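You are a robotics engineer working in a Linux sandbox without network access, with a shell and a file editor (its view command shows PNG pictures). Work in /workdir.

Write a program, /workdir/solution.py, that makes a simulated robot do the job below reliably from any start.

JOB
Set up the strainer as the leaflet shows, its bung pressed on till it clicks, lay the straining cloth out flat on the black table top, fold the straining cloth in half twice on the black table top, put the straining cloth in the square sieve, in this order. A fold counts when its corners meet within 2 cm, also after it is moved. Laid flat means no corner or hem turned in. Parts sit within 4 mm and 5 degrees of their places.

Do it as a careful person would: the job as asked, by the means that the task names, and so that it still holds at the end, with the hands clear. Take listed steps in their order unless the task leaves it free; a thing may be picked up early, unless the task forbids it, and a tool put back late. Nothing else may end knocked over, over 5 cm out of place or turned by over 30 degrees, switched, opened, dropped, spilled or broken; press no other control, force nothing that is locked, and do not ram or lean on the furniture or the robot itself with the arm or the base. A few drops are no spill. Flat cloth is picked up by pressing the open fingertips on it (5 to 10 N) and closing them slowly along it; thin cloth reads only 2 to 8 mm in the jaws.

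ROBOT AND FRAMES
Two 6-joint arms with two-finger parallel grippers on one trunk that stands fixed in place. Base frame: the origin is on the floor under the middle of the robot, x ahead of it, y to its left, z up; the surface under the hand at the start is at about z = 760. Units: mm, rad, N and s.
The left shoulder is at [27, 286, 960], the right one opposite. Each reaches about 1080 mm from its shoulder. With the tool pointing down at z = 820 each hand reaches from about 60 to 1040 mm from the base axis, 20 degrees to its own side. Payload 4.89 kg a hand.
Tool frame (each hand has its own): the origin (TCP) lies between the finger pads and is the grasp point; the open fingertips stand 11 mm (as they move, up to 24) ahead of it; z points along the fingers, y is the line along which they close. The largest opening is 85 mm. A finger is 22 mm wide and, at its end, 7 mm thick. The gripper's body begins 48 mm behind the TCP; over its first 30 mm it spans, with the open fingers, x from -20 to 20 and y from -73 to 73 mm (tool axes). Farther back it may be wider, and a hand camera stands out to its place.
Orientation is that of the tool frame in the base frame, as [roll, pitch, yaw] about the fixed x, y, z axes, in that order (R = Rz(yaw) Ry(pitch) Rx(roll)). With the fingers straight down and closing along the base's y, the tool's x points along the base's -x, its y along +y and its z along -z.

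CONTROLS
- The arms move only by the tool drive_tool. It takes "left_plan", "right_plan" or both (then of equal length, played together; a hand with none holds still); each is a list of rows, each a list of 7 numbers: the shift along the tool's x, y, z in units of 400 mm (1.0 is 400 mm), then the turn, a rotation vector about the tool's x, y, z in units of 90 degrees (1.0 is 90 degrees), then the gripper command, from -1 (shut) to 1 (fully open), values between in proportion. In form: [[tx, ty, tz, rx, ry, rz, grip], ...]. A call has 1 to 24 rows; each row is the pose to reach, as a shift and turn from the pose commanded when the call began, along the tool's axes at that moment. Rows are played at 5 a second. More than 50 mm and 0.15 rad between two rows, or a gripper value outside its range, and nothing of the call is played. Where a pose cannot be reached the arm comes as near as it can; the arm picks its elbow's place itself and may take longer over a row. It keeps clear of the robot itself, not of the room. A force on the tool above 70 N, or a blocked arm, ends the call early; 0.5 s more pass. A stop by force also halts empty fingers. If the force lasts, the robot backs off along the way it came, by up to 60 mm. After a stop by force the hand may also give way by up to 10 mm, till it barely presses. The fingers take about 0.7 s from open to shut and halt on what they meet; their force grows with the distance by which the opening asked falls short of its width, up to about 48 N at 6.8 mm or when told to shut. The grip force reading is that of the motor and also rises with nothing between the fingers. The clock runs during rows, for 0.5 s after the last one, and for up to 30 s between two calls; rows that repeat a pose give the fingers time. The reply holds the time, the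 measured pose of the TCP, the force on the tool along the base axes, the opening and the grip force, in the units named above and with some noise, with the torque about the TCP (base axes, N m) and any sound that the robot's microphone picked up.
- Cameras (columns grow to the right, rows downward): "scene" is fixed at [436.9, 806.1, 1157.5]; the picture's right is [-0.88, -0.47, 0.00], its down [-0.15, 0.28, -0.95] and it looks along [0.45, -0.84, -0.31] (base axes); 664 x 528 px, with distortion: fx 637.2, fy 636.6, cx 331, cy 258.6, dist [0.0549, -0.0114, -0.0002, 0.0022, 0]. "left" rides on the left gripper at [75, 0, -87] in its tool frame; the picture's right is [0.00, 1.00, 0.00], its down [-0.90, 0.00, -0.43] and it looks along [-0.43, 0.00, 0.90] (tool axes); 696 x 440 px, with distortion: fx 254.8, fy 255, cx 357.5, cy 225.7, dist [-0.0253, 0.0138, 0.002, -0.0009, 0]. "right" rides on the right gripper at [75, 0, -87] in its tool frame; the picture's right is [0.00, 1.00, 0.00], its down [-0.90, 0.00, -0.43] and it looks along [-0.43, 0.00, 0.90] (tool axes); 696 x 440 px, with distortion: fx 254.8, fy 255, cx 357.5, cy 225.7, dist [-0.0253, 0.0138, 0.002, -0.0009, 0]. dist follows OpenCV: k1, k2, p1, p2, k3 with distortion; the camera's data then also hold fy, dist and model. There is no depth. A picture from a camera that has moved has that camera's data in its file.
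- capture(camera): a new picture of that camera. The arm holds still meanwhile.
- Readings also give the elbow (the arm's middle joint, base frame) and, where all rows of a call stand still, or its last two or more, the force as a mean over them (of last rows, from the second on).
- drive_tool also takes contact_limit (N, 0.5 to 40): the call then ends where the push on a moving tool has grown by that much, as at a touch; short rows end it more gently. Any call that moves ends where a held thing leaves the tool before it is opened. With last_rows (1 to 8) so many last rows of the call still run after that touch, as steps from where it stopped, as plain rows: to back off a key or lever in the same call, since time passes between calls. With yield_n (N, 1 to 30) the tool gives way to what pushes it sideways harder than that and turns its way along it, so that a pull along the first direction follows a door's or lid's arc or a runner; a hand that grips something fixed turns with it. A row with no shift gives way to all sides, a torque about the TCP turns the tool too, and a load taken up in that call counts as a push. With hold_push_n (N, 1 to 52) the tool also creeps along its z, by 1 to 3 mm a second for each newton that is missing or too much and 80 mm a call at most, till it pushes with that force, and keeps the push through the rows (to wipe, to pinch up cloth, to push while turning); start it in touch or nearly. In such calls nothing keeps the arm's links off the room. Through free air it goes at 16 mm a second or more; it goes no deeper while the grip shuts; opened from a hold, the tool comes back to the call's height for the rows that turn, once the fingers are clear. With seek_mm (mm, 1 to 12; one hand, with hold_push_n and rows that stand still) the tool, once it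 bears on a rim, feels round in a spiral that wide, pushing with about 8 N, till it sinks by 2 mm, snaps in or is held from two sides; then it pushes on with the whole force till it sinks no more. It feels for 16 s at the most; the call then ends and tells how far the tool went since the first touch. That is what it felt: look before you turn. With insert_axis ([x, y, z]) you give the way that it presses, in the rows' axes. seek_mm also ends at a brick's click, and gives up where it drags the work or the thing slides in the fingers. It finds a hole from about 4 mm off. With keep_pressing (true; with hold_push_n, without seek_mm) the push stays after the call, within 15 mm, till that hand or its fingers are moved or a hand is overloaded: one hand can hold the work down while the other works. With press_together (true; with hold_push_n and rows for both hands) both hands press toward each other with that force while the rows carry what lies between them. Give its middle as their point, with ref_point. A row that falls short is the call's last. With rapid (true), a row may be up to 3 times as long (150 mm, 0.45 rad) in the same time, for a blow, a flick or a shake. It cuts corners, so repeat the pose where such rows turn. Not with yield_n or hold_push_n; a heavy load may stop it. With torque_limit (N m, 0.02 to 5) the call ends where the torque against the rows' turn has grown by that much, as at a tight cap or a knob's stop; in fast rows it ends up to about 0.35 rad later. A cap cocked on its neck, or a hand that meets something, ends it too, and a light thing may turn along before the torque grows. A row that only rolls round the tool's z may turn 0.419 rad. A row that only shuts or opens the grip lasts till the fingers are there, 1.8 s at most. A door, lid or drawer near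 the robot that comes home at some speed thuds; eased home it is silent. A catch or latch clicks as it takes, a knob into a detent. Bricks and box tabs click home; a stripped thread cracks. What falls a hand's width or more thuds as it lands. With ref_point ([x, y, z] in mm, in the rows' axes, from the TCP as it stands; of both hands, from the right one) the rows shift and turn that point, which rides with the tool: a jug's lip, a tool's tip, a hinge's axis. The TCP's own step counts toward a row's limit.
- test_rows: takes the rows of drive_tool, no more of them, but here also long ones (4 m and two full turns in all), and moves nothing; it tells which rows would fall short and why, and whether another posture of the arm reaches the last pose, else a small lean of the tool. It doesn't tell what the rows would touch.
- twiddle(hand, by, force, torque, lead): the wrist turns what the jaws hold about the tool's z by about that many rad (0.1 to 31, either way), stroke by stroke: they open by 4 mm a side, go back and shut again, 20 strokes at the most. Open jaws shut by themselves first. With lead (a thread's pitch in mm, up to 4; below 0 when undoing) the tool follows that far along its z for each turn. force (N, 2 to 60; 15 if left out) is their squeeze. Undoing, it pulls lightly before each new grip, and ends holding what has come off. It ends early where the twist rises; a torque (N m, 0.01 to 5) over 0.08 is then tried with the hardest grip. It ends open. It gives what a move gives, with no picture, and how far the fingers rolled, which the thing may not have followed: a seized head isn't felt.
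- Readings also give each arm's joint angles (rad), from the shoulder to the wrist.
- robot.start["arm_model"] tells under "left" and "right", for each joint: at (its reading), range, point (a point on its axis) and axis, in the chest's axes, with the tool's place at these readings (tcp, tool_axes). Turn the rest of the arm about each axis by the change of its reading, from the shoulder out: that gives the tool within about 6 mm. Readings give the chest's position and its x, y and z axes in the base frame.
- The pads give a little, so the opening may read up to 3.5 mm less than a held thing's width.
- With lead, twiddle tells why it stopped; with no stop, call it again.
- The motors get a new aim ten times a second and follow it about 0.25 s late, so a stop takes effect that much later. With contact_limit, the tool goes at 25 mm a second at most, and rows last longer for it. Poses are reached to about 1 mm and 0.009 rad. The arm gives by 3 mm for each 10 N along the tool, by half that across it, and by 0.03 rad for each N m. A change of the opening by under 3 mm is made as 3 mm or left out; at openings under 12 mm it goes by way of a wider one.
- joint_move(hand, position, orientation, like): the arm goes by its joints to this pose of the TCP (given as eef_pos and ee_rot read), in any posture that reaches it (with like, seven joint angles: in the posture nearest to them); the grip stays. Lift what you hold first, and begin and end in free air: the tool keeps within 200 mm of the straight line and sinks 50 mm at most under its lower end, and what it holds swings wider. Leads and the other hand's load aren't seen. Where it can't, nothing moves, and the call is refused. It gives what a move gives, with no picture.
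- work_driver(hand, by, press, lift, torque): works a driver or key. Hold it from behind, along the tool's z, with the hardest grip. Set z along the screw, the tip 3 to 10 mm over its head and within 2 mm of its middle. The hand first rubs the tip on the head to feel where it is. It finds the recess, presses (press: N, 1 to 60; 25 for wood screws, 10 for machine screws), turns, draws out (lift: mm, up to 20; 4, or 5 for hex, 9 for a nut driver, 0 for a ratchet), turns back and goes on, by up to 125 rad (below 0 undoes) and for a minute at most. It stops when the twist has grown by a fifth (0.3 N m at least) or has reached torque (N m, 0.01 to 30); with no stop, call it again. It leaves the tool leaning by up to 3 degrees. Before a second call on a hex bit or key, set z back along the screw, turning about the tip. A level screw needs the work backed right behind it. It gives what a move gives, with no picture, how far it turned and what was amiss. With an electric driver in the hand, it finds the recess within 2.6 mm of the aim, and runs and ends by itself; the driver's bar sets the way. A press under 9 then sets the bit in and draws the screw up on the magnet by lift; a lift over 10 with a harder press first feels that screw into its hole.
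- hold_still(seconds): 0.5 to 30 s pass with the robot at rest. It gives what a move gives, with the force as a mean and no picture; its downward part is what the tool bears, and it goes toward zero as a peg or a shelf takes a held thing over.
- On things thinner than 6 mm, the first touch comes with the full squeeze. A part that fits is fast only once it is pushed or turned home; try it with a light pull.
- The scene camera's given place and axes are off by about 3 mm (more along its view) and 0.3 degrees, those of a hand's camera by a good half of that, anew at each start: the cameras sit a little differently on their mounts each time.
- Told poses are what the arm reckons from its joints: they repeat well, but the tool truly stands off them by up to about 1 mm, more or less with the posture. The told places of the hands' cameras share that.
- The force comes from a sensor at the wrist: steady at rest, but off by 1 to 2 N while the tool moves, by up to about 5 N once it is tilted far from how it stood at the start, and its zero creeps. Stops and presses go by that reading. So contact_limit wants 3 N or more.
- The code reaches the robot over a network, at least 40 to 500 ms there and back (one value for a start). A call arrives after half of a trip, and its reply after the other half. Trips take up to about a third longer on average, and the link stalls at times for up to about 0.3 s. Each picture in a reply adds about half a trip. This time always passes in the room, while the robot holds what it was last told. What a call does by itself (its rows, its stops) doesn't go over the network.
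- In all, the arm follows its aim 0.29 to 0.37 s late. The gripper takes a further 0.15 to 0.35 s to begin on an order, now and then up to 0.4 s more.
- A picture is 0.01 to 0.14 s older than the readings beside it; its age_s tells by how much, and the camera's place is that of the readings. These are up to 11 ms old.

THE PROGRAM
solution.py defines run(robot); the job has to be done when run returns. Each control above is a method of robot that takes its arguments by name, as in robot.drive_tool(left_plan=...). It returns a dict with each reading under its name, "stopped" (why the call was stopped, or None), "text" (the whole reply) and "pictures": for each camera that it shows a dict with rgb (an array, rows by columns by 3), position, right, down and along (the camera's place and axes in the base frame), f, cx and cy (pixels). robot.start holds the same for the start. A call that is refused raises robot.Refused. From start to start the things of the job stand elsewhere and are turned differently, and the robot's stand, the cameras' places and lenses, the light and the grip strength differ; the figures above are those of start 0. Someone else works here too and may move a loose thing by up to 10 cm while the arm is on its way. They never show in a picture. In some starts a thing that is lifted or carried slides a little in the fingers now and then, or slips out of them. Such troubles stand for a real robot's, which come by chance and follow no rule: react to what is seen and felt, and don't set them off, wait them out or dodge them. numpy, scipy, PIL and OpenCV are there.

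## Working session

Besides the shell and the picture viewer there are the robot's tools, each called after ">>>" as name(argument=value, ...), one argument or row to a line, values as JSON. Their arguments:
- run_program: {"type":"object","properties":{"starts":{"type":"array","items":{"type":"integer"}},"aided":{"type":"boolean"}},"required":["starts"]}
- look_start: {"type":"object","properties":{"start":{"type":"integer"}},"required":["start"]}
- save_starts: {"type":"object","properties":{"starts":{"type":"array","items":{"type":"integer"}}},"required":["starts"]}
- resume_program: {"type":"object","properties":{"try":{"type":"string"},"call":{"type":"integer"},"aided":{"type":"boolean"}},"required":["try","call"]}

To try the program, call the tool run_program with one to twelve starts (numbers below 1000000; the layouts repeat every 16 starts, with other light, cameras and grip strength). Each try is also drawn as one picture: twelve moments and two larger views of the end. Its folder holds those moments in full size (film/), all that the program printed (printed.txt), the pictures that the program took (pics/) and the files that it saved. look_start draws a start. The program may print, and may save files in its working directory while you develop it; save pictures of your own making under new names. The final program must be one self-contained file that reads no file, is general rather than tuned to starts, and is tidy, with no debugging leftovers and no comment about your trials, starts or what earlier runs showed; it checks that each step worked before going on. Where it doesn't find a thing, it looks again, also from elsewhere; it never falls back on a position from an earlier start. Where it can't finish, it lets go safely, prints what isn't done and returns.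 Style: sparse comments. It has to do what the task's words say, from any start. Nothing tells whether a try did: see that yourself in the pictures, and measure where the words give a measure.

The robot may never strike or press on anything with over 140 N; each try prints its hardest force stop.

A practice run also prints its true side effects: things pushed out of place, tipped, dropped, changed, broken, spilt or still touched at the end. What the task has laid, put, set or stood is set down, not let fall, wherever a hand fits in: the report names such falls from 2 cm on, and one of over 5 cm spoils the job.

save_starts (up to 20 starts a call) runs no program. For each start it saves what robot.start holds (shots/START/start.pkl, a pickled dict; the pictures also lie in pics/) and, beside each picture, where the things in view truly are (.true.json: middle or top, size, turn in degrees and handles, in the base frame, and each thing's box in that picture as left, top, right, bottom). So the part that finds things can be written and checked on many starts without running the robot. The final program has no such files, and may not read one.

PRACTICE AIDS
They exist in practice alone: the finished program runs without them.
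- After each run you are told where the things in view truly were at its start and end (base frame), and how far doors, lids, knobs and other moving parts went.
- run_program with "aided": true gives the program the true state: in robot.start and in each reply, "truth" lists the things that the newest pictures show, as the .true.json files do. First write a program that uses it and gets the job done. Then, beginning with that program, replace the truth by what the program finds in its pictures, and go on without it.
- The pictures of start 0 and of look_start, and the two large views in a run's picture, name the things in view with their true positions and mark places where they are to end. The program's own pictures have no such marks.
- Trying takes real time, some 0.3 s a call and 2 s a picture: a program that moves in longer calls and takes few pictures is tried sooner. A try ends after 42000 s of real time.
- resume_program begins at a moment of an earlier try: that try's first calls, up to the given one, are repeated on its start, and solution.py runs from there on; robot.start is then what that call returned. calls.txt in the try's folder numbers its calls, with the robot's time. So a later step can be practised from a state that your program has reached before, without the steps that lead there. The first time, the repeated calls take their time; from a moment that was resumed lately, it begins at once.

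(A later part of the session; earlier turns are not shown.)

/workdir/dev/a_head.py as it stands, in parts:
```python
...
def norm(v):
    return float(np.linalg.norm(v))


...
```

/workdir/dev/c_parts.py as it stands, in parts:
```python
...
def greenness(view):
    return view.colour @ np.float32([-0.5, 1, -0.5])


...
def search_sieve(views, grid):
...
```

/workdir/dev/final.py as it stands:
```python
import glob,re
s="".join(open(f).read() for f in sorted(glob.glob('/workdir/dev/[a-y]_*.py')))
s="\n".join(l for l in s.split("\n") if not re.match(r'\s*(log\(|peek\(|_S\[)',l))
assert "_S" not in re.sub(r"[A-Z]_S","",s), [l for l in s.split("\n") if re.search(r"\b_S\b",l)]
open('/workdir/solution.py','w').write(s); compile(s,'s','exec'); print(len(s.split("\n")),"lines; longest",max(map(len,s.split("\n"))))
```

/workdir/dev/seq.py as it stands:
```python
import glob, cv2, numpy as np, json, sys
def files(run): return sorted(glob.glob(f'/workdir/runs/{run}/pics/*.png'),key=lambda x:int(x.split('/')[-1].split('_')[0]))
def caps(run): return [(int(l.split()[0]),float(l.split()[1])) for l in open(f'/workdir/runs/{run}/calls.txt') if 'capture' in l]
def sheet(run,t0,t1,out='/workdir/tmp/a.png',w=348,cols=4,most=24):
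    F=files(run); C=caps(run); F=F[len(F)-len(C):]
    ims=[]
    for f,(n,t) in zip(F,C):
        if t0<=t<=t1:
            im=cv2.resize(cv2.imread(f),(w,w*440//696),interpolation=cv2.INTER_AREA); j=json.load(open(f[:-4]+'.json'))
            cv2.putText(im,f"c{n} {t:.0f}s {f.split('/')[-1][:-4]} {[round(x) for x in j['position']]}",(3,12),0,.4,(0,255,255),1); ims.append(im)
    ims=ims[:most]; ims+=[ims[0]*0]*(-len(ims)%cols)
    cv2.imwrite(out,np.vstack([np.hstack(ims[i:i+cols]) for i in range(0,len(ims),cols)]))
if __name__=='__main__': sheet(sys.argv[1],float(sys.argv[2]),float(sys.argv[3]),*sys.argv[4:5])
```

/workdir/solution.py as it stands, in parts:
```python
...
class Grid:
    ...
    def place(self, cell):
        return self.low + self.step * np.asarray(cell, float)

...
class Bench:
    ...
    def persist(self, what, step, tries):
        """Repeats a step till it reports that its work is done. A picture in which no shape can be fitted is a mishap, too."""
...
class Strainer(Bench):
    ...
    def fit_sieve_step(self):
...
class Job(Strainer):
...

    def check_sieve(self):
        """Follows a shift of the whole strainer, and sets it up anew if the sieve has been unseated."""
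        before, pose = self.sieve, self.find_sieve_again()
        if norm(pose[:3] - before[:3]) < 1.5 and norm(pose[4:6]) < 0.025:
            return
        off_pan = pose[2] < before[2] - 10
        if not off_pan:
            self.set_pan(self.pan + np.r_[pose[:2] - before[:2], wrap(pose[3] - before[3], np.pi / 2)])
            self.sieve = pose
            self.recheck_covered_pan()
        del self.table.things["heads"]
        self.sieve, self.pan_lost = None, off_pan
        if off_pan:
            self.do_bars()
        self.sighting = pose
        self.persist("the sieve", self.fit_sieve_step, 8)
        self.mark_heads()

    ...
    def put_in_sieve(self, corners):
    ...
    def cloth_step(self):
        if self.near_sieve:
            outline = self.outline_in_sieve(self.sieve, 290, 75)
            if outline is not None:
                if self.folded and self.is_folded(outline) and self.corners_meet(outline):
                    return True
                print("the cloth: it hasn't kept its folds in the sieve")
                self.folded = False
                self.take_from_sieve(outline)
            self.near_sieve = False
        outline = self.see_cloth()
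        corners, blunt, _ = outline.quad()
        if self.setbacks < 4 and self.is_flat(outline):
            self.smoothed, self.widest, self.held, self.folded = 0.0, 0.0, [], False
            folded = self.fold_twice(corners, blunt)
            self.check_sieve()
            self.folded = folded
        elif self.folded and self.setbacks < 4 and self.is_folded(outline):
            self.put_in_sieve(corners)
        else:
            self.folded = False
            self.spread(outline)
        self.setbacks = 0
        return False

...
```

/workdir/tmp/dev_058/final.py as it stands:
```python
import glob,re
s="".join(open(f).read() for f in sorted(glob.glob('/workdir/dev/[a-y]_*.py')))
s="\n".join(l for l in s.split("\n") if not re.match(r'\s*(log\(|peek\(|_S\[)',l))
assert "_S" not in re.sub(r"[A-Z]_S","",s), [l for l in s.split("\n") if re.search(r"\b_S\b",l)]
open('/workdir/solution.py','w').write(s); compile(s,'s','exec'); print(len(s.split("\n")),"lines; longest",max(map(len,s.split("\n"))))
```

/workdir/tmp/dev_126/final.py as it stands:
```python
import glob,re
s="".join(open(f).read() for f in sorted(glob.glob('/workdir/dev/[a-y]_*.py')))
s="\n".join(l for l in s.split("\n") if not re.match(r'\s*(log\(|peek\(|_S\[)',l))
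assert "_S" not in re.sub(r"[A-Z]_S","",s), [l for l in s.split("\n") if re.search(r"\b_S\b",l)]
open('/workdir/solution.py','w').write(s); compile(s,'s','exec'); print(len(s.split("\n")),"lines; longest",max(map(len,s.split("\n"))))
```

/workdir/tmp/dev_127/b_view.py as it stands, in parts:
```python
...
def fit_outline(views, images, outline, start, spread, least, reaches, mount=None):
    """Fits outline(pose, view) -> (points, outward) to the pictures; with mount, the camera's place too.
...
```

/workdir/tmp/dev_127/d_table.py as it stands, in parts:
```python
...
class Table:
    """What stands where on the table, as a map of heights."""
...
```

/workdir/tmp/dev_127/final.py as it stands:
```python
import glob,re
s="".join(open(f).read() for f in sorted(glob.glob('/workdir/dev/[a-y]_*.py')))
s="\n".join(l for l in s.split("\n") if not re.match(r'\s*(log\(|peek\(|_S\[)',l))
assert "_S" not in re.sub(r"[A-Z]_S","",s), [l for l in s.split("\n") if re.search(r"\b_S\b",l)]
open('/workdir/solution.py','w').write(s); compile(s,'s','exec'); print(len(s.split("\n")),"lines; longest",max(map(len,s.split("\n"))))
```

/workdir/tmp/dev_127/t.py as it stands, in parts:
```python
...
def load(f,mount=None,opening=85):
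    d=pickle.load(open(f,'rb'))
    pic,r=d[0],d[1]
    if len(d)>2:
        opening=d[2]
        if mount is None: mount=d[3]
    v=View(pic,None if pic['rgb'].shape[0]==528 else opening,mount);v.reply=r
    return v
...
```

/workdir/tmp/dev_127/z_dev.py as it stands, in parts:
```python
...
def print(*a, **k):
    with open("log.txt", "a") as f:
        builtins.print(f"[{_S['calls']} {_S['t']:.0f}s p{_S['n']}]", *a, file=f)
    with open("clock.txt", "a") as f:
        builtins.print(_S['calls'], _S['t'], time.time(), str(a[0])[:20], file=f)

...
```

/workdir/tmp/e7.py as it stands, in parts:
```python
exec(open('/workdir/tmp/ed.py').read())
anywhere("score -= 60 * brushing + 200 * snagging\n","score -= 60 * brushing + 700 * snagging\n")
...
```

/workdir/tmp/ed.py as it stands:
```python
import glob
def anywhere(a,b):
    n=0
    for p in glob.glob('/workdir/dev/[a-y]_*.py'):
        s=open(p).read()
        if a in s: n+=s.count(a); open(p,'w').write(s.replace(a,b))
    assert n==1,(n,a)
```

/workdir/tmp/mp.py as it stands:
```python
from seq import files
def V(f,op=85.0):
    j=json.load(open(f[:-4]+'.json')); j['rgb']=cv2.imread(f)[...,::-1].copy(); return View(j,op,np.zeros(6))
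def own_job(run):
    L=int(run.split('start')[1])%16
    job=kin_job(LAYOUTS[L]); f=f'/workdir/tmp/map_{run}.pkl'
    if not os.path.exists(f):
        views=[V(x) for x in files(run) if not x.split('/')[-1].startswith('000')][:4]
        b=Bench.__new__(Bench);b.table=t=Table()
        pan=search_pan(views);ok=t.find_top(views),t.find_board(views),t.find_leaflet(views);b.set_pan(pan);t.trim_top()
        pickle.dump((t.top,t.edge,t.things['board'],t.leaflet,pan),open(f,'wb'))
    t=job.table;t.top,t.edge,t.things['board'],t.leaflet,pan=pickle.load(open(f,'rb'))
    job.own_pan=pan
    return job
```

```bash
cd /workdir && sed -n 598,750p dev/f_strainer.py; grep -n -E "^(PAN|SIEVE)" dev/a_head.py; cat runs/131_start1034/printed.txt
```

```text
    # ------------------------------------------------------------ sieve

    def measure_sieve(self, hand, near):
        arms = self.arms
        radial = bearing(near[:3] - arms.base[hand])
        views = [arms.inspect(hand, near[:3], radial, 300, 90)]
        found = search_sieve(views, self.table.grid)
        if found is None:
            raise Mishap("the sieve isn't where it was")
        pixel = views[0].project(found[:3] - UP * 12)
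        starts = [np.r_[views[0].on_plane(pixel, z - 18) + UP * 18, found[3:]] for z in (near[2], TABLE + 40, TABLE + 62, TABLE + 85)]
        views.append(arms.inspect(hand, starts[0][:3], radial + 0.8, 240, 10))
        images, spread = [greenness(v) for v in views], [20, 20, 15, 0.2, 0.1, 0.1]
        pose, _, share = max((fit_outline(views, images, sieve_outline, start, spread, 2, (16, 8, 4, 2.5)) for start in [near] + starts),
                             key=lambda fit: fit[2])
        log("sieve", pose, share)
        if share < 0.6:
            raise Mishap("the sieve can't be made out")
        self.mark_sieve(pose)
        return pose

    def recheck_covered_pan(self):
        """With the sieve in it, two of the pan's walls show from over the corner between them."""
        corner = min(square(self.pan, self.pan[2], PAN_SIDE + 30), key=lambda q: norm(q - self.arms.base["left"][:2]))
        _S["tag"] = "covered"
        view = self.arms.inspect("left", at(corner, TABLE + PAN_HEIGHT), bearing(self.pan[:2] - corner), 260, 0)
        points, outward = pan_outline(self.pan)
        shown = ((view.pos - points) * outward).sum(1) > -40
        pose, _, share = fit_outline([view], [whiteness(view)], lambda pose, _: [part[shown] for part in pan_outline(pose)],
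                                     self.pan, [4, 4, 0.03], 2, (6, 4, 2.5, 2))
        log("covered", pose, pose - self.pan, share)
        if share > 0.6:
            self.set_pan(pose)

    def sieve_grips(self, pose):
        """Tool poses on the middle of each wall, with the sieve's axes seen from that wall."""
        for wall in range(4):
            frame = sieve_frame(pose) @ turn(UP * wall * np.pi / 2)
            for heading in (np.pi / 2, -np.pi / 2):
                p = pose[:3] + frame @ [SIEVE_SIDE / 2 - SIEVE_WALL / 2, 0, tip_length(0) - SIEVE_BITE]
                yield p, frame @ down(heading), frame

    def take_sieve(self, hand, pose):
        """Grips the wall from which the sieve can be brought to its next place."""
        options = []
        self.relay = self.free_spot(np.full(2, SIEVE_SIDE + 10), np.radians([0, 15, -15, 30, -30, 45]), ("sieve",))
        for p, R, frame in self.sieve_grips(pose):
            held = R.T @ (pose[:3] - p), R.T @ frame
            ahead = self.sieve_target(hand, *held)
            if ahead is not None:
                swing = abs(wrap(heading_of(R) - heading_of(ahead[1])))
                options.append((p, R, ahead[2] - 0.15 * swing + (p[2] - pose[2]) / 20, held))
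        grip = self.best_pose(hand, options, 30, ("sieve", "board", "pan", "walls"))
        if grip is None:
            return None
        p, R, (centre, frame) = grip

        def still_there(view):
            *_, share = fit_outline([view], [greenness(view)], sieve_outline, pose, [3, 3, 3, 0.02, 0.02, 0.02], 2, (9, 4, 2.5))
            log("still", now - pose, share)
            return share > 0.7

        self.grasp(hand, p, R, 30, 0, (0.4, 8), still_there)
        centre = centre + R.T @ (p - self.arms.pos(hand)) * [1, 0, 1]
        edge = np.linspace(-105, 105, 8)
        self.arms.load[hand] = centre + box_corners(edge, edge, (-SIEVE_HEIGHT - 6, 0)) @ frame.T
        del self.table.things["sieve"]
        self.arms.move(hand, self.arms.pos(hand) + UP * 35, step=12.0)
        return centre, frame

    def sieve_target(self, hand, centre, frame):
        """The best tool pose, and its merit, for setting the sieve down: in the pan, or where the left hand gets at it."""
        arms = self.arms
        if hand == "left":
            place, yaw = self.pan_point(z=NOTCH_FLOOR + BAR_HEIGHT + SIEVE_HEIGHT), self.pan[2]
        else:
            place, yaw = at(self.relay[0], TABLE + SIEVE_HEIGHT), self.relay[1]
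        heights, points = self.table.heights(("pan", "walls", "sieve", "cloth"), 12), gripper_points(30)
        options = []
        for k in range(4):
            R = turn(UP * (yaw + k * np.pi / 2)) @ frame.T
            p = place - R @ centre
            slack = min(arms.slack(hand, p, R), arms.slack(hand, p + UP * 110, R))
            if slack > 0 and arms.clearance(p, R, points, heights) > 0:
                options.append((p, R, min(slack, 60) / 60 - norm((p - arms.base[hand])[:2]) / 1000))
        return max(options, key=lambda o: o[2]) if options else None

    def insert_sieve(self, centre, frame):
        """Lowers the sieve where it goes deepest: it may have sagged in the fingers."""
        arms = self.arms
        p, R, _ = self.sieve_target("left", centre, frame)
        arms.travel("left", p + UP * 60 + unit(at(R @ centre, 0)) * 36, R, step=30.0)
        view = arms.look("left")
        view.clear[morph(view.tint(1) > 0.09, cv2.MORPH_DILATE, 6)] = 0
        self.recheck_pan(view)
        p, R, _ = self.sieve_target("left", centre, frame)
        above = PAN_HEIGHT - NOTCH_FLOOR - BAR_HEIGHT + 22

        def lower(nudge):
            q = p + R @ [*nudge, 0]
            arms.move_all({"left": [(at(arms.pos("left"), max(arms.pos("left")[2], p[2] + above)),), (q + UP * above, R)]}, 20.0)
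            arms.move("left", q - UP * 4, R, step=3.0, contact_limit=5)
            log("insert", nudge, arms.pos("left") - q, arms.force("left"), arms.torque("left"))
            return arms.pos("left")[2] - p[2]

        stops = {}
        for nudge in ((0, 0), (4, 0), (-4, 0), (0, 4), (0, -4)):
            stops[nudge] = lower(nudge)
            if stops[nudge] < 4:
                break
        else:
            lower(min(stops, key=lambda nudge: stops[nudge] + 0.5 * norm(nudge)))
        self.let_go("left", 18, 50)

    def fit_sieve_step(self):
        if self.sighting is None:
            self.sighting = search_sieve(self.look_round(), self.table.grid)
            if self.sighting is None:
                return False
        near, self.sighting = self.sighting, None
        hand = self.nearer_hand(near, 800)
        pose = self.measure_sieve(hand, near)
        place = self.pan_point(z=NOTCH_FLOOR + BAR_HEIGHT + SIEVE_HEIGHT)
        log("sieve off", pose[:3] - place, np.degrees(wrap(pose[3] - self.pan[2], np.pi / 2)))
        if norm(pose[:2] - place[:2]) < 3.0 and abs(pose[2] - place[2]) < 3.5 and norm(pose[4:6]) < 0.025:
            self.sieve = pose
            return True
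        held = self.take_sieve(hand, pose)
        if held is None:
            raise Mishap("no way to reach the sieve")
        if hand == "left":
            self.insert_sieve(*held)
            self.sighting = np.r_[place, self.pan[2], 0, 0]
        else:
            p, R, _ = self.sieve_target(hand, *held)
            self.set_down(hand, p, R, 30)
            self.sighting = np.r_[p + R @ held[0], self.relay[1], 0, 0]
        self.mark_sieve(self.sighting)
        return False

    def do_bung(self):
        self.persist("the survey", self.survey, 3)
        self.sighting = search_bung(self.first_views, self.table.grid)
        self.persist("the bung", self.fit_bung_step, 12)

    def do_bars(self):
        self.persist("the bars", self.fit_bars_step, 26)
        self.table.things.pop("bars", None)

    def do_sieve(self):
        self.sighting = search_sieve(self.first_views, self.table.grid)
        self.persist("the sieve", self.fit_sieve_step, 14)
21:PAN_SIDE, PAN_HEIGHT = 221.0, 60.0
25:SIEVE_SIDE, SIEVE_HEIGHT, SIEVE_WALL, SIEVE_BITE = 208.0, 36.0, 4.0, 20.0
the bars: stopped in row 2 (right hand): the held thing left the tool; the commanded pose is now the measured one
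the cloth: the fingers didn't get hold of the cloth
the cloth: the second fold couldn't be begun
the cloth: the fingers didn't get hold of the cloth
the cloth: the fingers didn't get hold of the cloth
The job is done.
```

```bash
cd /workdir && cat > tmp/k9.py <<'E'
exec(open('/workdir/tmp/mp.py').read())
SV={1020:[728,451,12],1021:[721,372,163],1022:[762,275,-25],1025:[668,468,-51],1026:[643,213,-149],1027:[805,316,170],1028:[679,450,173],1030:[733,387,-5],1033:[709,380,-95],1034:[520,351,5],1035:[616,437,-71]}
for s in list(SV)[int(os.environ['P'])::2]:
    sv=np.r_[SV[s][:2],845,np.radians(SV[s][2]),0,0]
    F=[f for f in files(f'131_start{s}') if f.endswith('left.png')]
    J=[json.load(open(f[:-4]+'.json')) for f in F]
    def aimed(j):
        p=np.array(j['position']);return norm(p[:2]-sv[:2])<130 and 200<p[2]-845<330
    out=[];i=25
    while i<len(F)-1:
        if aimed(J[i]) and (aimed(J[i+1]) or i==len(F)-2):
            vs=[V(F[i]),V(F[i+1])]
            pose,_,share=fit_outline(vs,[greenness(v) for v in vs],sieve_outline,sv,[20,20,15,.2,.1,.1],2,(8,4,2.5))
            if share>.5: out.append(f"{F[i].split('/')[-1][:-9]}:{(pose[:3]-sv[:3]).round(1)} {share:.2f}")
            i+=1
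        i+=1
    print(s,*out,sep=' | ')
E
for P in 0 1; do (P=$P OMP_NUM_THREADS=1 dev/py < tmp/k9.py > tmp/k6_$P.txt 2>&1) & done; wait; cat tmp/k6_?.txt | sort -n | cut -c1-420
```

```text
1020 | 213:[-2.9  1.2  2.8] 1.00 | 388:[-3.   1.2  3. ] 1.00 | 419:[-2.4  1.7  2.1] 1.00
1021 | 239:[-1.8 -0.6  0.2] 0.99 | 338:[-2.1 -1.   0.2] 0.97 | 369:[-1.2 -1.4  1.7] 1.00
1022 | 234:[-0.8  2.2  2. ] 0.94 | 397:[-0.7  2.3  2.2] 0.90 | 428:[0.4 2.5 1.2] 1.00
1025 | 194:[-0.7 -1.9 -0.1] 0.95 | 398:[-0.6 -1.7 -0.4] 0.90 | 429:[-0.7 -1.5  2.3] 1.00
1026 | 273:[ 2.6 -3.   0.3] 0.86 | 579:[ 2.  -2.9  0.7] 0.74 | 609:[ 3.  -3.1 -1.6] 1.00
1027 | 272:[-2.3 -4.6 -2. ] 1.00 | 351:[-2.7 -4.  -1.6] 0.97 | 383:[-1.8 -0.6 -1.6] 1.00
1028 | 216:[ 1.5 -1.3 -2.3] 0.99 | 295:[ 1.6 -1.2 -2.5] 1.00 | 327:[ 0.9 -1.5 -0.4] 1.00
1030 | 219:[-3.8 -0.4  0.6] 0.75 | 439:[-3.8 -0.7  0.8] 0.76 | 470:[-3.2 -0.9  0.4] 1.00
1033 | 210:[-1.1  1.6  0.5] 1.00 | 373:[-1.1  1.7  1. ] 1.00 | 404:[-1.   1.2  0.9] 1.00
1034 | 231:[-0.6 -4.7 -1.2] 1.00 | 397:[-0.3 -4.9 -1.4] 1.00 | 784:[-0.5 -0.9 -1.3] 1.00 | 790:[-0.5 -1.1 -1.1] 1.00 | 821:[-0.7 -1.2 -0.4] 1.00
1035 | 235:[1.6 0.  1.2] 0.98 | 357:[1.5 0.1 1.6] 0.97 | 388:[1.8 0.4 1.4] 1.00
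```

```bash
cd /workdir && cat > tmp/k10.py <<'E'
exec(open('/workdir/tmp/mp.py').read())
for s in SHOTS():
    if s%16 in (3,10):
        t=json.load(open(f'/workdir/shots/{s}/pics/000_scene.true.json'));t=t if isinstance(t,list) else t.get('things',t)
        print(s,[(x['name'],x.get('centre')) for x in t if 'pan' in x['name'] and 'centre' in x])
SV={1020:[728,451,12],1021:[721,372,163],1022:[762,275,-25],1025:[668,468,-51],1026:[643,213,-149],1027:[805,316,170],1028:[679,450,173],1030:[733,387,-5],1033:[709,380,-95],1034:[520,351,5],1035:[616,437,-71]}
g=Table().grid
for s in SV:
    f=search_sieve([V(files(f'131_start{s}')[-2])],g);print(s,None if f is None else (f[:2]-SV[s][:2]).round(),end='; ')
E
dev/py < tmp/k10.py; grep -n "def search_sieve" -A22 dev/c_parts.py
```

```text
3 [('straining pan', [806.0, 313.0, 790.0])]
10 [('straining pan', [518.0, 347.0, 790.0])]
58 [('straining pan', [518.0, 347.0, 790.0])]
1020 [13.  3.]; 1021 [14. -3.]; 1022 [16.  0.]; 1025 [15. -2.]; 1026 [ 17. -10.]; 1027 [13. -2.]; 1028 [16. -2.]; 1030 [11. -2.]; 1033 [15.  1.]; 1034 [14. -4.]; 1035 [18.  1.]; 245:def search_sieve(views, grid):
246-    masks = [morph(v.tint(1) > 0.09, cv2.MORPH_CLOSE, 4) for v in views]
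247-    for z in (TABLE + 30, TABLE + 70):
248-        for blob in blobs(common_mask(views, masks, grid, z, 1), 22000 / grid.step ** 2):
249-            (x, y), size, angle = cv2.minAreaRect(grid.xy[blob].astype(np.float32))
250-            if 150 < min(size) and max(size) < 290:
251-                return np.array([x, y, z + 12, np.radians(angle), 0, 0])
252-    return None
253-
254-
255-def rebuilt_from(level, edges):
256-    """The picture that is as even as it can be, but for its steps at these edges."""
257-    steps = [np.diff(level, axis=k, append=level.take([-1], k)) * edges for k in (0, 1)]
258-    source = sum(np.diff(step, axis=k, prepend=0) for k, step in enumerate(steps))
259-    rows, cols = (2 * np.cos(np.pi * np.arange(n) / n) - 2 for n in level.shape)
260-    return fft.idctn(fft.dctn(source) / np.minimum(rows[:, None] + cols, -1e-9))
261-
262-
263-def cloth_mask(view, zone):
264-    """The pixels of light, sharply outlined stuff within zone; gleams on the table have soft outlines."""
265-    coloured = np.max([view.tint(0) - 0.12, view.tint(1), view.tint(2)], axis=0) > 0.1
266-    zone = zone & (view.clear > 0) & ~morph(coloured, cv2.MORPH_DILATE, 2)
267-    if zone.sum() < 500:
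```

```bash
cd /workdir && python3 - <<'E'
exec(open('/workdir/tmp/ed.py').read())
anywhere('def fit_sieve_step(self):','def fit_sieve_step(self, within=3.0):')
anywhere('if norm(pose[:2] - place[:2]) < 3.0 and abs(pose[2] - place[2]) < 3.5','if norm(pose[:2] - place[:2]) < within and abs(pose[2] - place[2]) < 3.5')
anywhere('def check_sieve(self):','def check_sieve(self, within=3.0):')
anywhere('self.persist("the sieve", self.fit_sieve_step, 8)','self.persist("the sieve", lambda: self.fit_sieve_step(within), 8)')
anywhere('''            self.put_in_sieve(corners)
''','''            self.put_in_sieve(corners)
            self.check_sieve(3.9)
''')
E
python3 dev/final.py; cp solution.py tmp/solution_132.py; diff tmp/solution_131.py solution.py; python3 -c "import solution"; python3 -m pyflakes solution.py 2>&1 | head -3; awk 'length>140' solution.py | wc -l
for P in 0 1; do (P=$P OMP_NUM_THREADS=1 dev/py < tmp/k3.py | grep -v -E "^(plan|pinched|span|slants|STATE|bare)" > tmp/k3n_$P.txt) & done; wait; diff <(cat tmp/k3_?.txt) <(cat tmp/k3n_?.txt)
```

```text
2724 lines; longest 140
1668c1668
<     def fit_sieve_step(self):
---
>     def fit_sieve_step(self, within=3.0):
1677c1677
<         if norm(pose[:2] - place[:2]) < 3.0 and abs(pose[2] - place[2]) < 3.5 and norm(pose[4:6]) < 0.025:
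---
>         if norm(pose[:2] - place[:2]) < within and abs(pose[2] - place[2]) < 3.5 and norm(pose[4:6]) < 0.025:
2123c2123
<     def lay(self, grips, runways, lead, stages, first_lean, rapid=True):
---
>     def lay(self, grips, runways, lead, stages, first_lean, rapid=True, scales=(1,)):
2127c2127
<         for scale, runway in sorted(itertools.product((1, 0.85, 0.7), runways), key=lambda o: -o[1].score - 250 * o[0]):
---
>         for scale, runway in sorted(itertools.product(scales, runways), key=lambda o: -o[1].score - 250 * o[0]):
2228c2228
<         self.lay(grips, runways, lead, stages, 0.3 if inward else 0.5, inward)
---
>         self.lay(grips, runways, lead, stages, 0.3 if inward else 0.5, inward, (1, 0.85, 0.7))
2340a2341
>         runways += [Runway(r.score - 4 * x, r.centre + [x, 0, 0], r.way, r.lean) for r in runways[:8] for x in (7, 14, 21)]
2517c2518
<     def check_sieve(self):
---
>     def check_sieve(self, within=3.0):
2532c2533
<         self.persist("the sieve", self.fit_sieve_step, 8)
---
>         self.persist("the sieve", lambda: self.fit_sieve_step(within), 8)
2646c2647
<         """Whether the outline is the cloth's full square. Each near miss makes the test a little less strict."""
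---
>         """Whether the outline is the cloth's full square, with no pleat at a corner. Near misses make the test a little less strict."""
2650c2651,2652
<                 and abs(outline.area / CLOTH_SIDE ** 2 - 1.015) < 0.04 and outline.cut.mean() < 0.15)
---
>                 and abs(outline.area / CLOTH_SIDE ** 2 - 1.015) < 0.04 and outline.cut.mean() < 0.15
>                 and all(corner.rough < 0.105 + 0.005 * leeway for corner in outline.corners()))
2694a2697
>             self.check_sieve(3.9)
python3.13: No module named pyflakes
0
31,32c31,32
< lay [423. 126.] [-0.94 -0.34] 1 111 0.25
< 15 (array([469.,   2.]), 0.35, (0.8, 0.55), 0.25) [456. 221.] -0.1 [('fold_once', {'slack': -2}), ('release_crease', {'slack': -13}), ('put_in_sieve', {'clear': -31})]
---
> lay [405. 107.] [-0.87 -0.5 ] 1 57 0.25
> 15 (array([471.,  -7.]), 0.52, (0.8, 0.7), 0.25) [421. 207.] -0.1 [('fold_once', {'slack': -1}), ('release_crease', {'slack': -3}), ('turn_over', {'gap': 28}), ('put_in_sieve', {'clear': -31})]
```

>>> run_program(
  starts=[1037,1038,1039,1040,1041,1042,1043,1044,1045,1046,1047,1048],
  aided=false,
)

```text
start 1037: the program ran to its end; ended at 768 s after 326 calls; force stops 0; side effects: none; picture: runs/132_start1037/film.png
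truly, at the start (base frame, mm): straining pan middle [719.0, 371.0, 790.0], turned -17.0 degrees; support bar middle [494.0, -309.0, 781.0], turned -85.0 degrees; support bar middle [540.0, -305.0, 781.0], turned -85.0 degrees; support bar middle [585.0, -301.0, 781.0], turned -85.0 degrees; square sieve middle [774.0, -347.0, 786.0], turned -131.0 degrees; drain bung middle [423.0, 261.0, 772.0], turned -119.0 degrees; straining cloth middle [659.0, 8.0, 782.0], its own corners [[626.0, -18.0, 761.0], [708.0, -55.0, 761.0], [724.0, 2.0, 818.0], [543.0, 118.0, 761.0]], 26% lying open; black table top top [675.0, 100.0, 760.0], turned 0.0 degrees; square sieve top [774.0, -347.0, 772.0], turned -131.0 degrees; sieve board middle [661.0, -294.0, 768.0], turned -85.0 degrees
truly, at the end (base frame, mm): straining pan middle [719.0, 371.0, 790.0], turned -17.0 degrees; support bar middle [699.0, 304.0, 803.0], turned 163.0 degrees; support bar middle [719.0, 371.0, 803.0], turned -17.0 degrees; support bar middle [738.0, 437.0, 803.0], turned -17.0 degrees; square sieve middle [720.0, 370.0, 827.0], turned 163.0 degrees; straining cloth middle [715.0, 369.0, 816.0], its own corners [[665.0, 462.0, 818.0], [667.0, 462.0, 817.0], [668.0, 465.0, 814.0], [674.0, 463.0, 821.0]], 26% lying open; black table top top [675.0, 100.0, 760.0], turned 0.0 degrees; square sieve top [720.0, 370.0, 813.0], turned -17.0 degrees; aluminium guide bar middle [700.0, 630.0, 769.0], turned -2.0 degrees; sieve board middle [661.0, -294.0, 768.0], turned -85.0 degrees
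the bars: it has been moved
The job is done.

start 1038: the program ran to its end; ended at 816 s after 399 calls; force stops 0; side effects: none; picture: runs/132_start1038/film.png
truly, at the start (base frame, mm): straining pan middle [761.0, 275.0, 790.0], turned -25.0 degrees; support bar middle [647.0, -467.0, 781.0], turned -83.0 degrees; support bar middle [692.0, -462.0, 781.0], turned -83.0 degrees; support bar middle [738.0, -457.0, 781.0], turned -83.0 degrees; square sieve middle [923.0, -453.0, 786.0], turned -20.0 degrees; drain bung middle [536.0, 3.0, 772.0], turned 159.0 degrees; straining cloth middle [807.0, -68.0, 777.0], its own corners [[798.0, -100.0, 761.0], [885.0, -118.0, 761.0], [905.0, -25.0, 761.0], [662.0, -38.0, 761.0]], 32% lying open; black table top top [775.0, -50.0, 760.0], turned 0.0 degrees; square sieve top [923.0, -453.0, 772.0], turned -20.0 degrees; sieve board middle [813.0, -448.0, 768.0], turned -83.0 degrees; aluminium guide bar middle [800.0, 480.0, 769.0], turned -2.0 degrees
truly, at the end (base frame, mm): straining pan middle [760.0, 275.0, 790.0], turned -25.0 degrees; support bar middle [729.0, 213.0, 803.0], turned 155.0 degrees; support bar middle [760.0, 275.0, 803.0], turned -25.0 degrees; support bar middle [790.0, 338.0, 803.0], turned -25.0 degrees; square sieve middle [759.0, 275.0, 827.0], turned -25.0 degrees; straining cloth middle [765.0, 279.0, 816.0], its own corners [[666.0, 248.0, 814.0], [667.0, 240.0, 821.0], [672.0, 239.0, 815.0], [667.0, 240.0, 814.0]], 26% lying open; black table top top [775.0, -50.0, 760.0], turned 0.0 degrees; square sieve top [759.0, 275.0, 813.0], turned -25.0 degrees; aluminium guide bar middle [800.0, 480.0, 769.0], turned -2.0 degrees; strainer leaflet middle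 [1065.0, 7.0, 893.0], turned -90.0 degrees
the bung: stopped in row 9 (left hand): the held thing left the tool; the commanded pose is now the measured one
the bung: the fingers didn't get hold of it
the bars: stopped in row 8 (right hand): the held thing left the tool; the commanded pose is now the measured one
the sieve: stopped in row 5 (right hand): the held thing left the tool; the commanded pose is now the measured one
The job is done.

start 1039: the program ran to its end; ended at 1612 s after 737 calls; force stops 0; side effects: none; picture: runs/132_start1039/film.png
truly, at the start (base frame, mm): straining pan middle [678.0, 359.0, 790.0], turned 85.0 degrees; support bar middle [358.0, -166.0, 781.0], turned -95.0 degrees; support bar middle [404.0, -170.0, 781.0], turned -95.0 degrees; support bar middle [450.0, -175.0, 781.0], turned -95.0 degrees; square sieve middle [673.0, -222.0, 786.0], turned -9.0 degrees; drain bung middle [418.0, 138.0, 772.0], turned 112.0 degrees; straining cloth middle [678.0, 65.0, 781.0], its own corners [[641.0, 51.0, 761.0], [699.0, -25.0, 760.0], [730.0, 62.0, 802.0], [581.0, 173.0, 761.0]], 21% lying open; black table top top [625.0, 100.0, 760.0], turned 0.0 degrees; square sieve top [673.0, -222.0, 772.0], turned -9.0 degrees; sieve board middle [525.0, -182.0, 768.0], turned -95.0 degrees; aluminium guide bar middle [650.0, 630.0, 769.0], turned -2.0 degrees; strainer leaflet middle [920.0, 94.0, 893.0], turned -92.0 degrees
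truly, at the end (base frame, mm): straining pan middle [678.0, 359.0, 790.0], turned 85.0 degrees; support bar middle [748.0, 353.0, 803.0], turned -95.0 degrees; support bar middle [679.0, 360.0, 803.0], turned -95.0 degrees; support bar middle [609.0, 364.0, 803.0], turned -95.0 degrees; square sieve middle [680.0, 359.0, 827.0], turned -5.0 degrees; straining cloth middle [682.0, 352.0, 816.0], its own corners [[609.0, 428.0, 819.0], [607.0, 425.0, 818.0], [606.0, 426.0, 817.0], [610.0, 421.0, 814.0]], 26% lying open; black table top top [625.0, 100.0, 760.0], turned 0.0 degrees; square sieve top [680.0, 359.0, 813.0], turned 85.0 degrees; aluminium guide bar middle [650.0, 630.0, 769.0], turned -2.0 degrees; sieve board middle [525.0, -182.0, 768.0], turned -95.0 degrees; strainer leaflet middle [920.0, 94.0, 893.0], turned -92.0 degrees
the bung: stopped in row 7 (left hand): the held thing left the tool; the commanded pose is now the measured one
the sieve: it has been moved
the cloth: the fingers didn't get hold of the cloth
the cloth: the fingers didn't get hold of the cloth
the cloth: the fingers didn't get hold of the cloth
the cloth: it hasn't kept its folds in the sieve
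the cloth: no way to reach the cloth
The job is done.

start 1040: the program ran to its end; ended at 1541 s after 603 calls; force stops 0; side effects: none; picture: runs/132_start1040/film.png
truly, at the start (base frame, mm): straining pan middle [820.0, 320.0, 790.0], turned 2.0 degrees; support bar middle [642.0, -408.0, 781.0], turned -94.0 degrees; support bar middle [688.0, -412.0, 781.0], turned -94.0 degrees; support bar middle [734.0, -415.0, 781.0], turned -94.0 degrees; square sieve middle [981.0, -441.0, 786.0], turned -36.0 degrees; drain bung middle [611.0, 17.0, 772.0], turned -37.0 degrees; straining cloth middle [704.0, -49.0, 781.0], its own corners [[677.0, -96.0, 761.0], [776.0, -86.0, 761.0], [753.0, -32.0, 826.0], [560.0, -20.0, 761.0]], 21% lying open; black table top top [775.0, 0.0, 760.0], turned 0.0 degrees; square sieve top [981.0, -441.0, 772.0], turned -36.0 degrees; sieve board middle [809.0, -421.0, 768.0], turned -94.0 degrees
truly, at the end (base frame, mm): straining pan middle [821.0, 320.0, 790.0], turned 2.0 degrees; support bar middle [823.0, 251.0, 803.0], turned -178.0 degrees; support bar middle [820.0, 321.0, 803.0], turned -178.0 degrees; support bar middle [817.0, 390.0, 803.0], turned -178.0 degrees; square sieve middle [822.0, 323.0, 827.0], turned 91.0 degrees; straining cloth middle [830.0, 330.0, 816.0], its own corners [[758.0, 250.0, 816.0], [763.0, 252.0, 815.0], [761.0, 251.0, 814.0], [766.0, 253.0, 813.0]], 26% lying open; black table top top [775.0, 0.0, 760.0], turned 0.0 degrees; square sieve top [822.0, 323.0, 813.0], turned 1.0 degrees; aluminium guide bar middle [800.0, 530.0, 769.0], turned -2.0 degrees; strainer leaflet middle [1070.0, 33.0, 893.0], turned -91.0 degrees
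the cloth: it hasn't kept its folds in the sieve
the cloth: the left hand can't get there
while setting the cloth down: the left hand can't get there
the cloth: the fingers didn't get hold of the cloth
the cloth: the fingers didn't get hold of the cloth
The job is done.

start 1041: the program ran to its end; ended at 988 s after 458 calls; force stops 0; side effects: none; picture: runs/132_start1041/film.png
truly, at the start (base frame, mm): straining pan middle [667.0, 469.0, 790.0], turned -141.0 degrees; support bar middle [472.0, -221.0, 781.0], turned -104.0 degrees; support bar middle [516.0, -232.0, 781.0], turned -104.0 degrees; support bar middle [561.0, -243.0, 781.0], turned -104.0 degrees; square sieve middle [766.0, -334.0, 786.0], turned -81.0 degrees; drain bung middle [481.0, 263.0, 772.0], turned 53.0 degrees; straining cloth middle [673.0, 99.0, 778.0], its own corners [[666.0, 79.0, 761.0], [748.0, 36.0, 774.0], [768.0, 136.0, 761.0], [573.0, 140.0, 761.0]], 28% lying open; black table top top [675.0, 150.0, 760.0], turned 0.0 degrees; square sieve top [766.0, -334.0, 772.0], turned -81.0 degrees; sieve board middle [635.0, -261.0, 768.0], turned -104.0 degrees; aluminium guide bar middle [700.0, 680.0, 769.0], turned -2.0 degrees
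truly, at the end (base frame, mm): straining pan middle [667.0, 469.0, 790.0], turned -141.0 degrees; support bar middle [712.0, 414.0, 803.0], turned -141.0 degrees; support bar middle [667.0, 469.0, 803.0], turned -141.0 degrees; support bar middle [622.0, 523.0, 803.0], turned -141.0 degrees; square sieve middle [668.0, 469.0, 827.0], turned -51.0 degrees; straining cloth middle [674.0, 473.0, 816.0], its own corners [[568.0, 483.0, 819.0], [568.0, 478.0, 818.0], [571.0, 478.0, 817.0], [570.0, 479.0, 813.0]], 27% lying open; black table top top [675.0, 150.0, 760.0], turned 0.0 degrees; square sieve top [668.0, 469.0, 813.0], turned -141.0 degrees; aluminium guide bar middle [700.0, 680.0, 769.0], turned -2.0 degrees; sieve board middle [635.0, -261.0, 768.0], turned -104.0 degrees
the cloth: the cloth isn't in the fingers
the cloth: the fingers didn't get hold of the cloth
The job is done.

start 1042: the program ran to its end; ended at 851 s after 392 calls; force stops 0; side effects: none; picture: runs/132_start1042/film.png
truly, at the start (base frame, mm): straining pan middle [644.0, 215.0, 790.0], turned -148.0 degrees; support bar middle [463.0, -385.0, 781.0], turned -103.0 degrees; support bar middle [507.0, -395.0, 781.0], turned -103.0 degrees; support bar middle [552.0, -406.0, 781.0], turned -103.0 degrees; square sieve middle [790.0, -474.0, 786.0], turned -160.0 degrees; drain bung middle [479.0, -12.0, 772.0], turned 13.0 degrees; straining cloth middle [682.0, -127.0, 779.0], its own corners [[639.0, -157.0, 761.0], [704.0, -183.0, 761.0], [796.0, -110.0, 761.0], [562.0, -32.0, 761.0]], 35% lying open; black table top top [675.0, -50.0, 760.0], turned 0.0 degrees; square sieve top [790.0, -474.0, 772.0], turned -160.0 degrees; sieve board middle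 [626.0, -423.0, 768.0], turned -103.0 degrees
truly, at the end (base frame, mm): straining pan middle [644.0, 215.0, 790.0], turned -148.0 degrees; support bar middle [680.0, 155.0, 803.0], turned -148.0 degrees; support bar middle [644.0, 215.0, 803.0], turned -148.0 degrees; support bar middle [607.0, 273.0, 803.0], turned -148.0 degrees; square sieve middle [644.0, 216.0, 827.0], turned -149.0 degrees; straining cloth middle [662.0, 228.0, 816.0], its own corners [[558.0, 253.0, 817.0], [563.0, 252.0, 815.0], [564.0, 255.0, 814.0], [575.0, 250.0, 817.0]], 26% lying open; black table top top [675.0, -50.0, 760.0], turned 0.0 degrees; square sieve top [644.0, 216.0, 813.0], turned -149.0 degrees; aluminium guide bar middle [700.0, 480.0, 769.0], turned -2.0 degrees; sieve board middle [626.0, -423.0, 768.0], turned -103.0 degrees; strainer leaflet middle [949.0, 23.0, 893.0], turned -88.0 degrees
the cloth: the fingers didn't get hold of the cloth
the cloth: the fingers didn't get hold of the cloth
The job is done.

start 1043: the program ran to its end; ended at 1043 s after 431 calls; force stops 0; side effects: none; picture: runs/132_start1043/film.png
truly, at the start (base frame, mm): straining pan middle [806.0, 313.0, 790.0], turned 170.0 degrees; support bar middle [518.0, -417.0, 781.0], turned -77.0 degrees; support bar middle [563.0, -406.0, 781.0], turned -77.0 degrees; support bar middle [608.0, -396.0, 781.0], turned -77.0 degrees; square sieve middle [835.0, -387.0, 786.0], turned -166.0 degrees; drain bung middle [940.0, 148.0, 772.0], turned 103.0 degrees; straining cloth middle [765.0, -6.0, 777.0], its own corners [[744.0, -32.0, 761.0], [857.0, -81.0, 776.0], [890.0, 14.0, 762.0], [640.0, 73.0, 761.0]], 33% lying open; square sieve top [835.0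, -387.0, 772.0], turned -166.0 degrees; sieve board middle [682.0, -378.0, 768.0], turned -77.0 degrees
truly, at the end (base frame, mm): straining pan middle [806.0, 313.0, 790.0], turned 170.0 degrees; support bar middle [794.0, 244.0, 803.0], turned 170.0 degrees; support bar middle [806.0, 313.0, 803.0], turned 170.0 degrees; support bar middle [817.0, 382.0, 803.0], turned 170.0 degrees; square sieve middle [805.0, 312.0, 827.0], turned 171.0 degrees; straining cloth middle [802.0, 317.0, 816.0], its own corners [[721.0, 255.0, 815.0], [722.0, 259.0, 814.0], [709.0, 261.0, 820.0], [712.0, 259.0, 814.0]], 26% lying open; black table top top [775.0, 50.0, 760.0], turned 0.0 degrees; square sieve top [805.0, 312.0, 813.0], turned 171.0 degrees; sieve board middle [682.0, -378.0, 768.0], turned -77.0 degrees; aluminium guide bar middle [800.0, 580.0, 769.0], turned -2.0 degrees; strainer leaflet middle [1074.0, 44.0, 893.0], turned -91.0 degrees
the cloth: it hasn't kept its folds in the sieve
The job is done.

start 1044: the program ran to its end; ended at 706 s after 316 calls; force stops 0; side effects: none; picture: runs/132_start1044/film.png
truly, at the start (base frame, mm): straining pan middle [678.0, 451.0, 790.0], turned -97.0 degrees; support bar middle [609.0, -246.0, 781.0], turned -97.0 degrees; support bar middle [654.0, -251.0, 781.0], turned -97.0 degrees; support bar middle [700.0, -257.0, 781.0], turned -97.0 degrees; square sieve middle [865.0, -310.0, 786.0], turned 130.0 degrees; drain bung middle [600.0, -11.0, 772.0], turned 85.0 degrees; straining cloth middle [728.0, 100.0, 778.0], its own corners [[706.0, 78.0, 761.0], [768.0, 29.0, 761.0], [807.0, 184.0, 761.0], [571.0, 154.0, 762.0]], 36% lying open; black table top top [725.0, 150.0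, 760.0], turned 0.0 degrees; square sieve top [865.0, -310.0, 772.0], turned 130.0 degrees; sieve board middle [775.0, -266.0, 768.0], turned -97.0 degrees; aluminium guide bar middle [750.0, 680.0, 769.0], turned -2.0 degrees; strainer leaflet middle [989.0, 198.0, 893.0], turned -94.0 degrees
truly, at the end (base frame, mm): straining pan middle [678.0, 451.0, 790.0], turned -97.0 degrees; support bar middle [748.0, 442.0, 803.0], turned -97.0 degrees; support bar middle [679.0, 451.0, 803.0], turned -97.0 degrees; support bar middle [609.0, 458.0, 803.0], turned -97.0 degrees; square sieve middle [680.0, 451.0, 827.0], turned 174.0 degrees; straining cloth middle [686.0, 446.0, 816.0], its own corners [[622.0, 530.0, 814.0], [622.0, 529.0, 818.0], [622.0, 528.0, 815.0], [618.0, 526.0, 814.0]], 26% lying open; black table top top [725.0, 150.0, 760.0], turned 0.0 degrees; square sieve top [680.0, 451.0, 813.0], turned -96.0 degrees; aluminium guide bar middle [750.0, 680.0, 769.0], turned -2.0 degrees
the bars: stopped in row 2 (right hand): the held thing left the tool; the commanded pose is now the measured one
The job is done.

start 1045: the program ran to its end; ended at 1379 s after 629 calls; force stops 0; side effects: none; picture: runs/132_start1045/film.png
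truly, at the start (base frame, mm): straining pan middle [739.0, 355.0, 790.0], turned -43.0 degrees; support bar middle [519.0, -435.0, 781.0], turned -74.0 degrees; support bar middle [563.0, -423.0, 781.0], turned -74.0 degrees; support bar middle [608.0, -410.0, 781.0], turned -74.0 degrees; square sieve middle [842.0, -354.0, 786.0], turned -122.0 degrees; drain bung middle [936.0, 157.0, 772.0], turned -37.0 degrees; straining cloth middle [765.0, -47.0, 778.0], its own corners [[754.0, -77.0, 761.0], [856.0, -104.0, 765.0], [773.0, 38.0, 761.0], [611.0, -46.0, 761.0]], 34% lying open; black table top top [775.0, 50.0, 760.0], turned 0.0 degrees; square sieve top [842.0, -354.0, 772.0], turned -122.0 degrees; sieve board middle [681.0, -390.0, 768.0], turned -74.0 degrees; aluminium guide bar middle [800.0, 580.0, 769.0], turned -2.0 degrees
truly, at the end (base frame, mm): straining pan middle [739.0, 356.0, 790.0], turned -43.0 degrees; support bar middle [692.0, 304.0, 803.0], turned -43.0 degrees; support bar middle [740.0, 355.0, 803.0], turned -43.0 degrees; support bar middle [787.0, 407.0, 803.0], turned -43.0 degrees; square sieve middle [739.0, 357.0, 827.0], turned -43.0 degrees; straining cloth middle [742.0, 360.0, 816.0], its own corners [[636.0, 357.0, 815.0], [637.0, 359.0, 816.0], [641.0, 367.0, 814.0], [637.0, 356.0, 814.0]], 26% lying open; black table top top [775.0, 50.0, 760.0], turned 0.0 degrees; square sieve top [739.0, 357.0, 813.0], turned -43.0 degrees; aluminium guide bar middle [800.0, 580.0, 769.0], turned -2.0 degrees; sieve board middle [681.0, -390.0, 768.0], turned -74.0 degrees
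the cloth: stopped in row 12 (right hand): the held thing left the tool; the commanded pose is now the measured one
the cloth: it hasn't kept its folds in the sieve
the cloth: the fingers didn't get hold of the cloth
the cloth: the fingers didn't get hold of the cloth
The job is done.

start 1046: the program ran to its end; ended at 763 s after 337 calls; force stops 0; side effects: none; picture: runs/132_start1046/film.png
truly, at the start (base frame, mm): straining pan middle [732.0, 388.0, 790.0], turned 85.0 degrees; support bar middle [487.0, -219.0, 781.0], turned -92.0 degrees; support bar middle [533.0, -220.0, 781.0], turned -92.0 degrees; support bar middle [579.0, -222.0, 781.0], turned -92.0 degrees; square sieve middle [795.0, -268.0, 786.0], turned 28.0 degrees; drain bung middle [538.0, 76.0, 772.0], turned 91.0 degrees; straining cloth middle [727.0, 66.0, 778.0], its own corners [[698.0, 46.0, 761.0], [735.0, -33.0, 761.0], [803.0, 112.0, 761.0], [623.0, 154.0, 761.0]], 32% lying open; black table top top [675.0, 150.0, 760.0], turned 0.0 degrees; square sieve top [795.0, -268.0, 772.0], turned 28.0 degrees; sieve board middle [655.0, -224.0, 768.0], turned -92.0 degrees
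truly, at the end (base frame, mm): straining pan middle [730.0, 387.0, 790.0], turned 85.0 degrees; support bar middle [801.0, 381.0, 803.0], turned -95.0 degrees; support bar middle [730.0, 386.0, 803.0], turned -95.0 degrees; support bar middle [661.0, 392.0, 803.0], turned -95.0 degrees; square sieve middle [731.0, 387.0, 827.0], turned -4.0 degrees; straining cloth middle [737.0, 387.0, 816.0], its own corners [[671.0, 469.0, 814.0], [670.0, 467.0, 817.0], [670.0, 467.0, 816.0], [668.0, 466.0, 816.0]], 26% lying open; black table top top [675.0, 150.0, 760.0], turned 0.0 degrees; square sieve top [731.0, 387.0, 813.0], turned 86.0 degrees; aluminium guide bar middle [700.0, 680.0, 769.0], turned -2.0 degrees; sieve board middle [655.0, -224.0, 768.0], turned -92.0 degrees; strainer leaflet middle [979.0, 130.0, 893.0], turned -90.0 degrees
the sieve: stopped in row 7 (right hand): the held thing left the tool; the commanded pose is now the measured one
the cloth: the fingers didn't get hold of the cloth
The job is done.

start 1047: the program ran to its end; ended at 1757 s after 738 calls; force stops 0; side effects: none; picture: runs/132_start1047/film.png
truly, at the start (base frame, mm): straining pan middle [602.0, 342.0, 790.0], turned -81.0 degrees; support bar middle [398.0, -309.0, 781.0], turned -84.0 degrees; support bar middle [443.0, -303.0, 781.0], turned -84.0 degrees; support bar middle [489.0, -298.0, 781.0], turned -84.0 degrees; square sieve middle [668.0, -323.0, 786.0], turned -39.0 degrees; drain bung middle [465.0, 168.0, 772.0], turned 95.0 degrees; straining cloth middle [624.0, -8.0, 778.0], its own corners [[616.0, -38.0, 761.0], [695.0, -56.0, 770.0], [708.0, 47.0, 761.0], [486.0, 25.0, 761.0]], 33% lying open; black table top top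 [625.0, 50.0, 760.0], turned 0.0 degrees; square sieve top [668.0, -323.0, 772.0], turned -39.0 degrees; sieve board middle [565.0, -290.0, 768.0], turned -84.0 degrees; strainer leaflet middle [923.0, 137.0, 893.0], turned -93.0 degrees; aluminium guide bar middle [650.0, 580.0, 769.0], turned -2.0 degrees
truly, at the end (base frame, mm): straining pan middle [602.0, 341.0, 790.0], turned -81.0 degrees; support bar middle [534.0, 330.0, 803.0], turned -81.0 degrees; support bar middle [603.0, 340.0, 803.0], turned -81.0 degrees; support bar middle [671.0, 352.0, 803.0], turned -81.0 degrees; square sieve middle [605.0, 342.0, 827.0], turned 9.0 degrees; straining cloth middle [614.0, 342.0, 817.0], its own corners [[523.0, 392.0, 820.0], [525.0, 397.0, 813.0], [533.0, 407.0, 815.0], [541.0, 408.0, 816.0]], 26% lying open; black table top top [625.0, 50.0, 760.0], turned 0.0 degrees; square sieve top [605.0, 342.0, 813.0], turned -81.0 degrees; aluminium guide bar middle [650.0, 580.0, 769.0], turned -2.0 degrees; sieve board middle [565.0, -290.0, 768.0], turned -84.0 degrees; strainer leaflet middle [923.0, 137.0, 893.0], turned -93.0 degrees
the cloth: the fingers didn't get hold of the cloth
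the cloth: the fingers didn't get hold of the cloth
the cloth: the fingers didn't get hold of the cloth
the cloth: it hasn't kept its folds in the sieve
the cloth: the fingers didn't get hold of the cloth
the cloth: the fingers didn't get hold of the cloth
The job is done.

start 1048: the program ran to its end; ended at 702 s after 303 calls; force stops 0; side effects: none; picture: runs/132_start1048/film.png
truly, at the start (base frame, mm): straining pan middle [561.0, 418.0, 790.0], turned 4.0 degrees; support bar middle [382.0, -289.0, 781.0], turned -72.0 degrees; support bar middle [426.0, -275.0, 781.0], turned -72.0 degrees; support bar middle [470.0, -261.0, 781.0], turned -72.0 degrees; square sieve middle [809.0, -303.0, 784.0], turned 104.0 degrees; drain bung middle [433.0, 184.0, 772.0], turned 74.0 degrees; straining cloth middle [642.0, 58.0, 776.0], its own corners [[602.0, 45.0, 761.0], [681.0, -63.0, 770.0], [753.0, 56.0, 761.0], [528.0, 172.0, 761.0]], 37% lying open; black table top top [625.0, 100.0, 760.0], turned 0.0 degrees; square sieve top [808.0, -303.0, 770.0], turned 104.0 degrees; sieve board middle [542.0, -237.0, 768.0], turned -72.0 degrees
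truly, at the end (base frame, mm): straining pan middle [561.0, 418.0, 790.0], turned 4.0 degrees; support bar middle [566.0, 349.0, 803.0], turned 4.0 degrees; support bar middle [561.0, 419.0, 803.0], turned 4.0 degrees; support bar middle [555.0, 488.0, 803.0], turned -176.0 degrees; square sieve middle [562.0, 417.0, 827.0], turned 94.0 degrees; straining cloth middle [570.0, 412.0, 816.0], its own corners [[488.0, 481.0, 817.0], [489.0, 473.0, 814.0], [492.0, 482.0, 814.0], [497.0, 485.0, 817.0]], 26% lying open; black table top top [625.0, 100.0, 760.0], turned 0.0 degrees; square sieve top [562.0, 417.0, 813.0], turned 4.0 degrees; aluminium guide bar middle [650.0, 630.0, 769.0], turned -2.0 degrees; sieve board middle [542.0, -237.0, 768.0], turned -72.0 degrees
The job is done.
```

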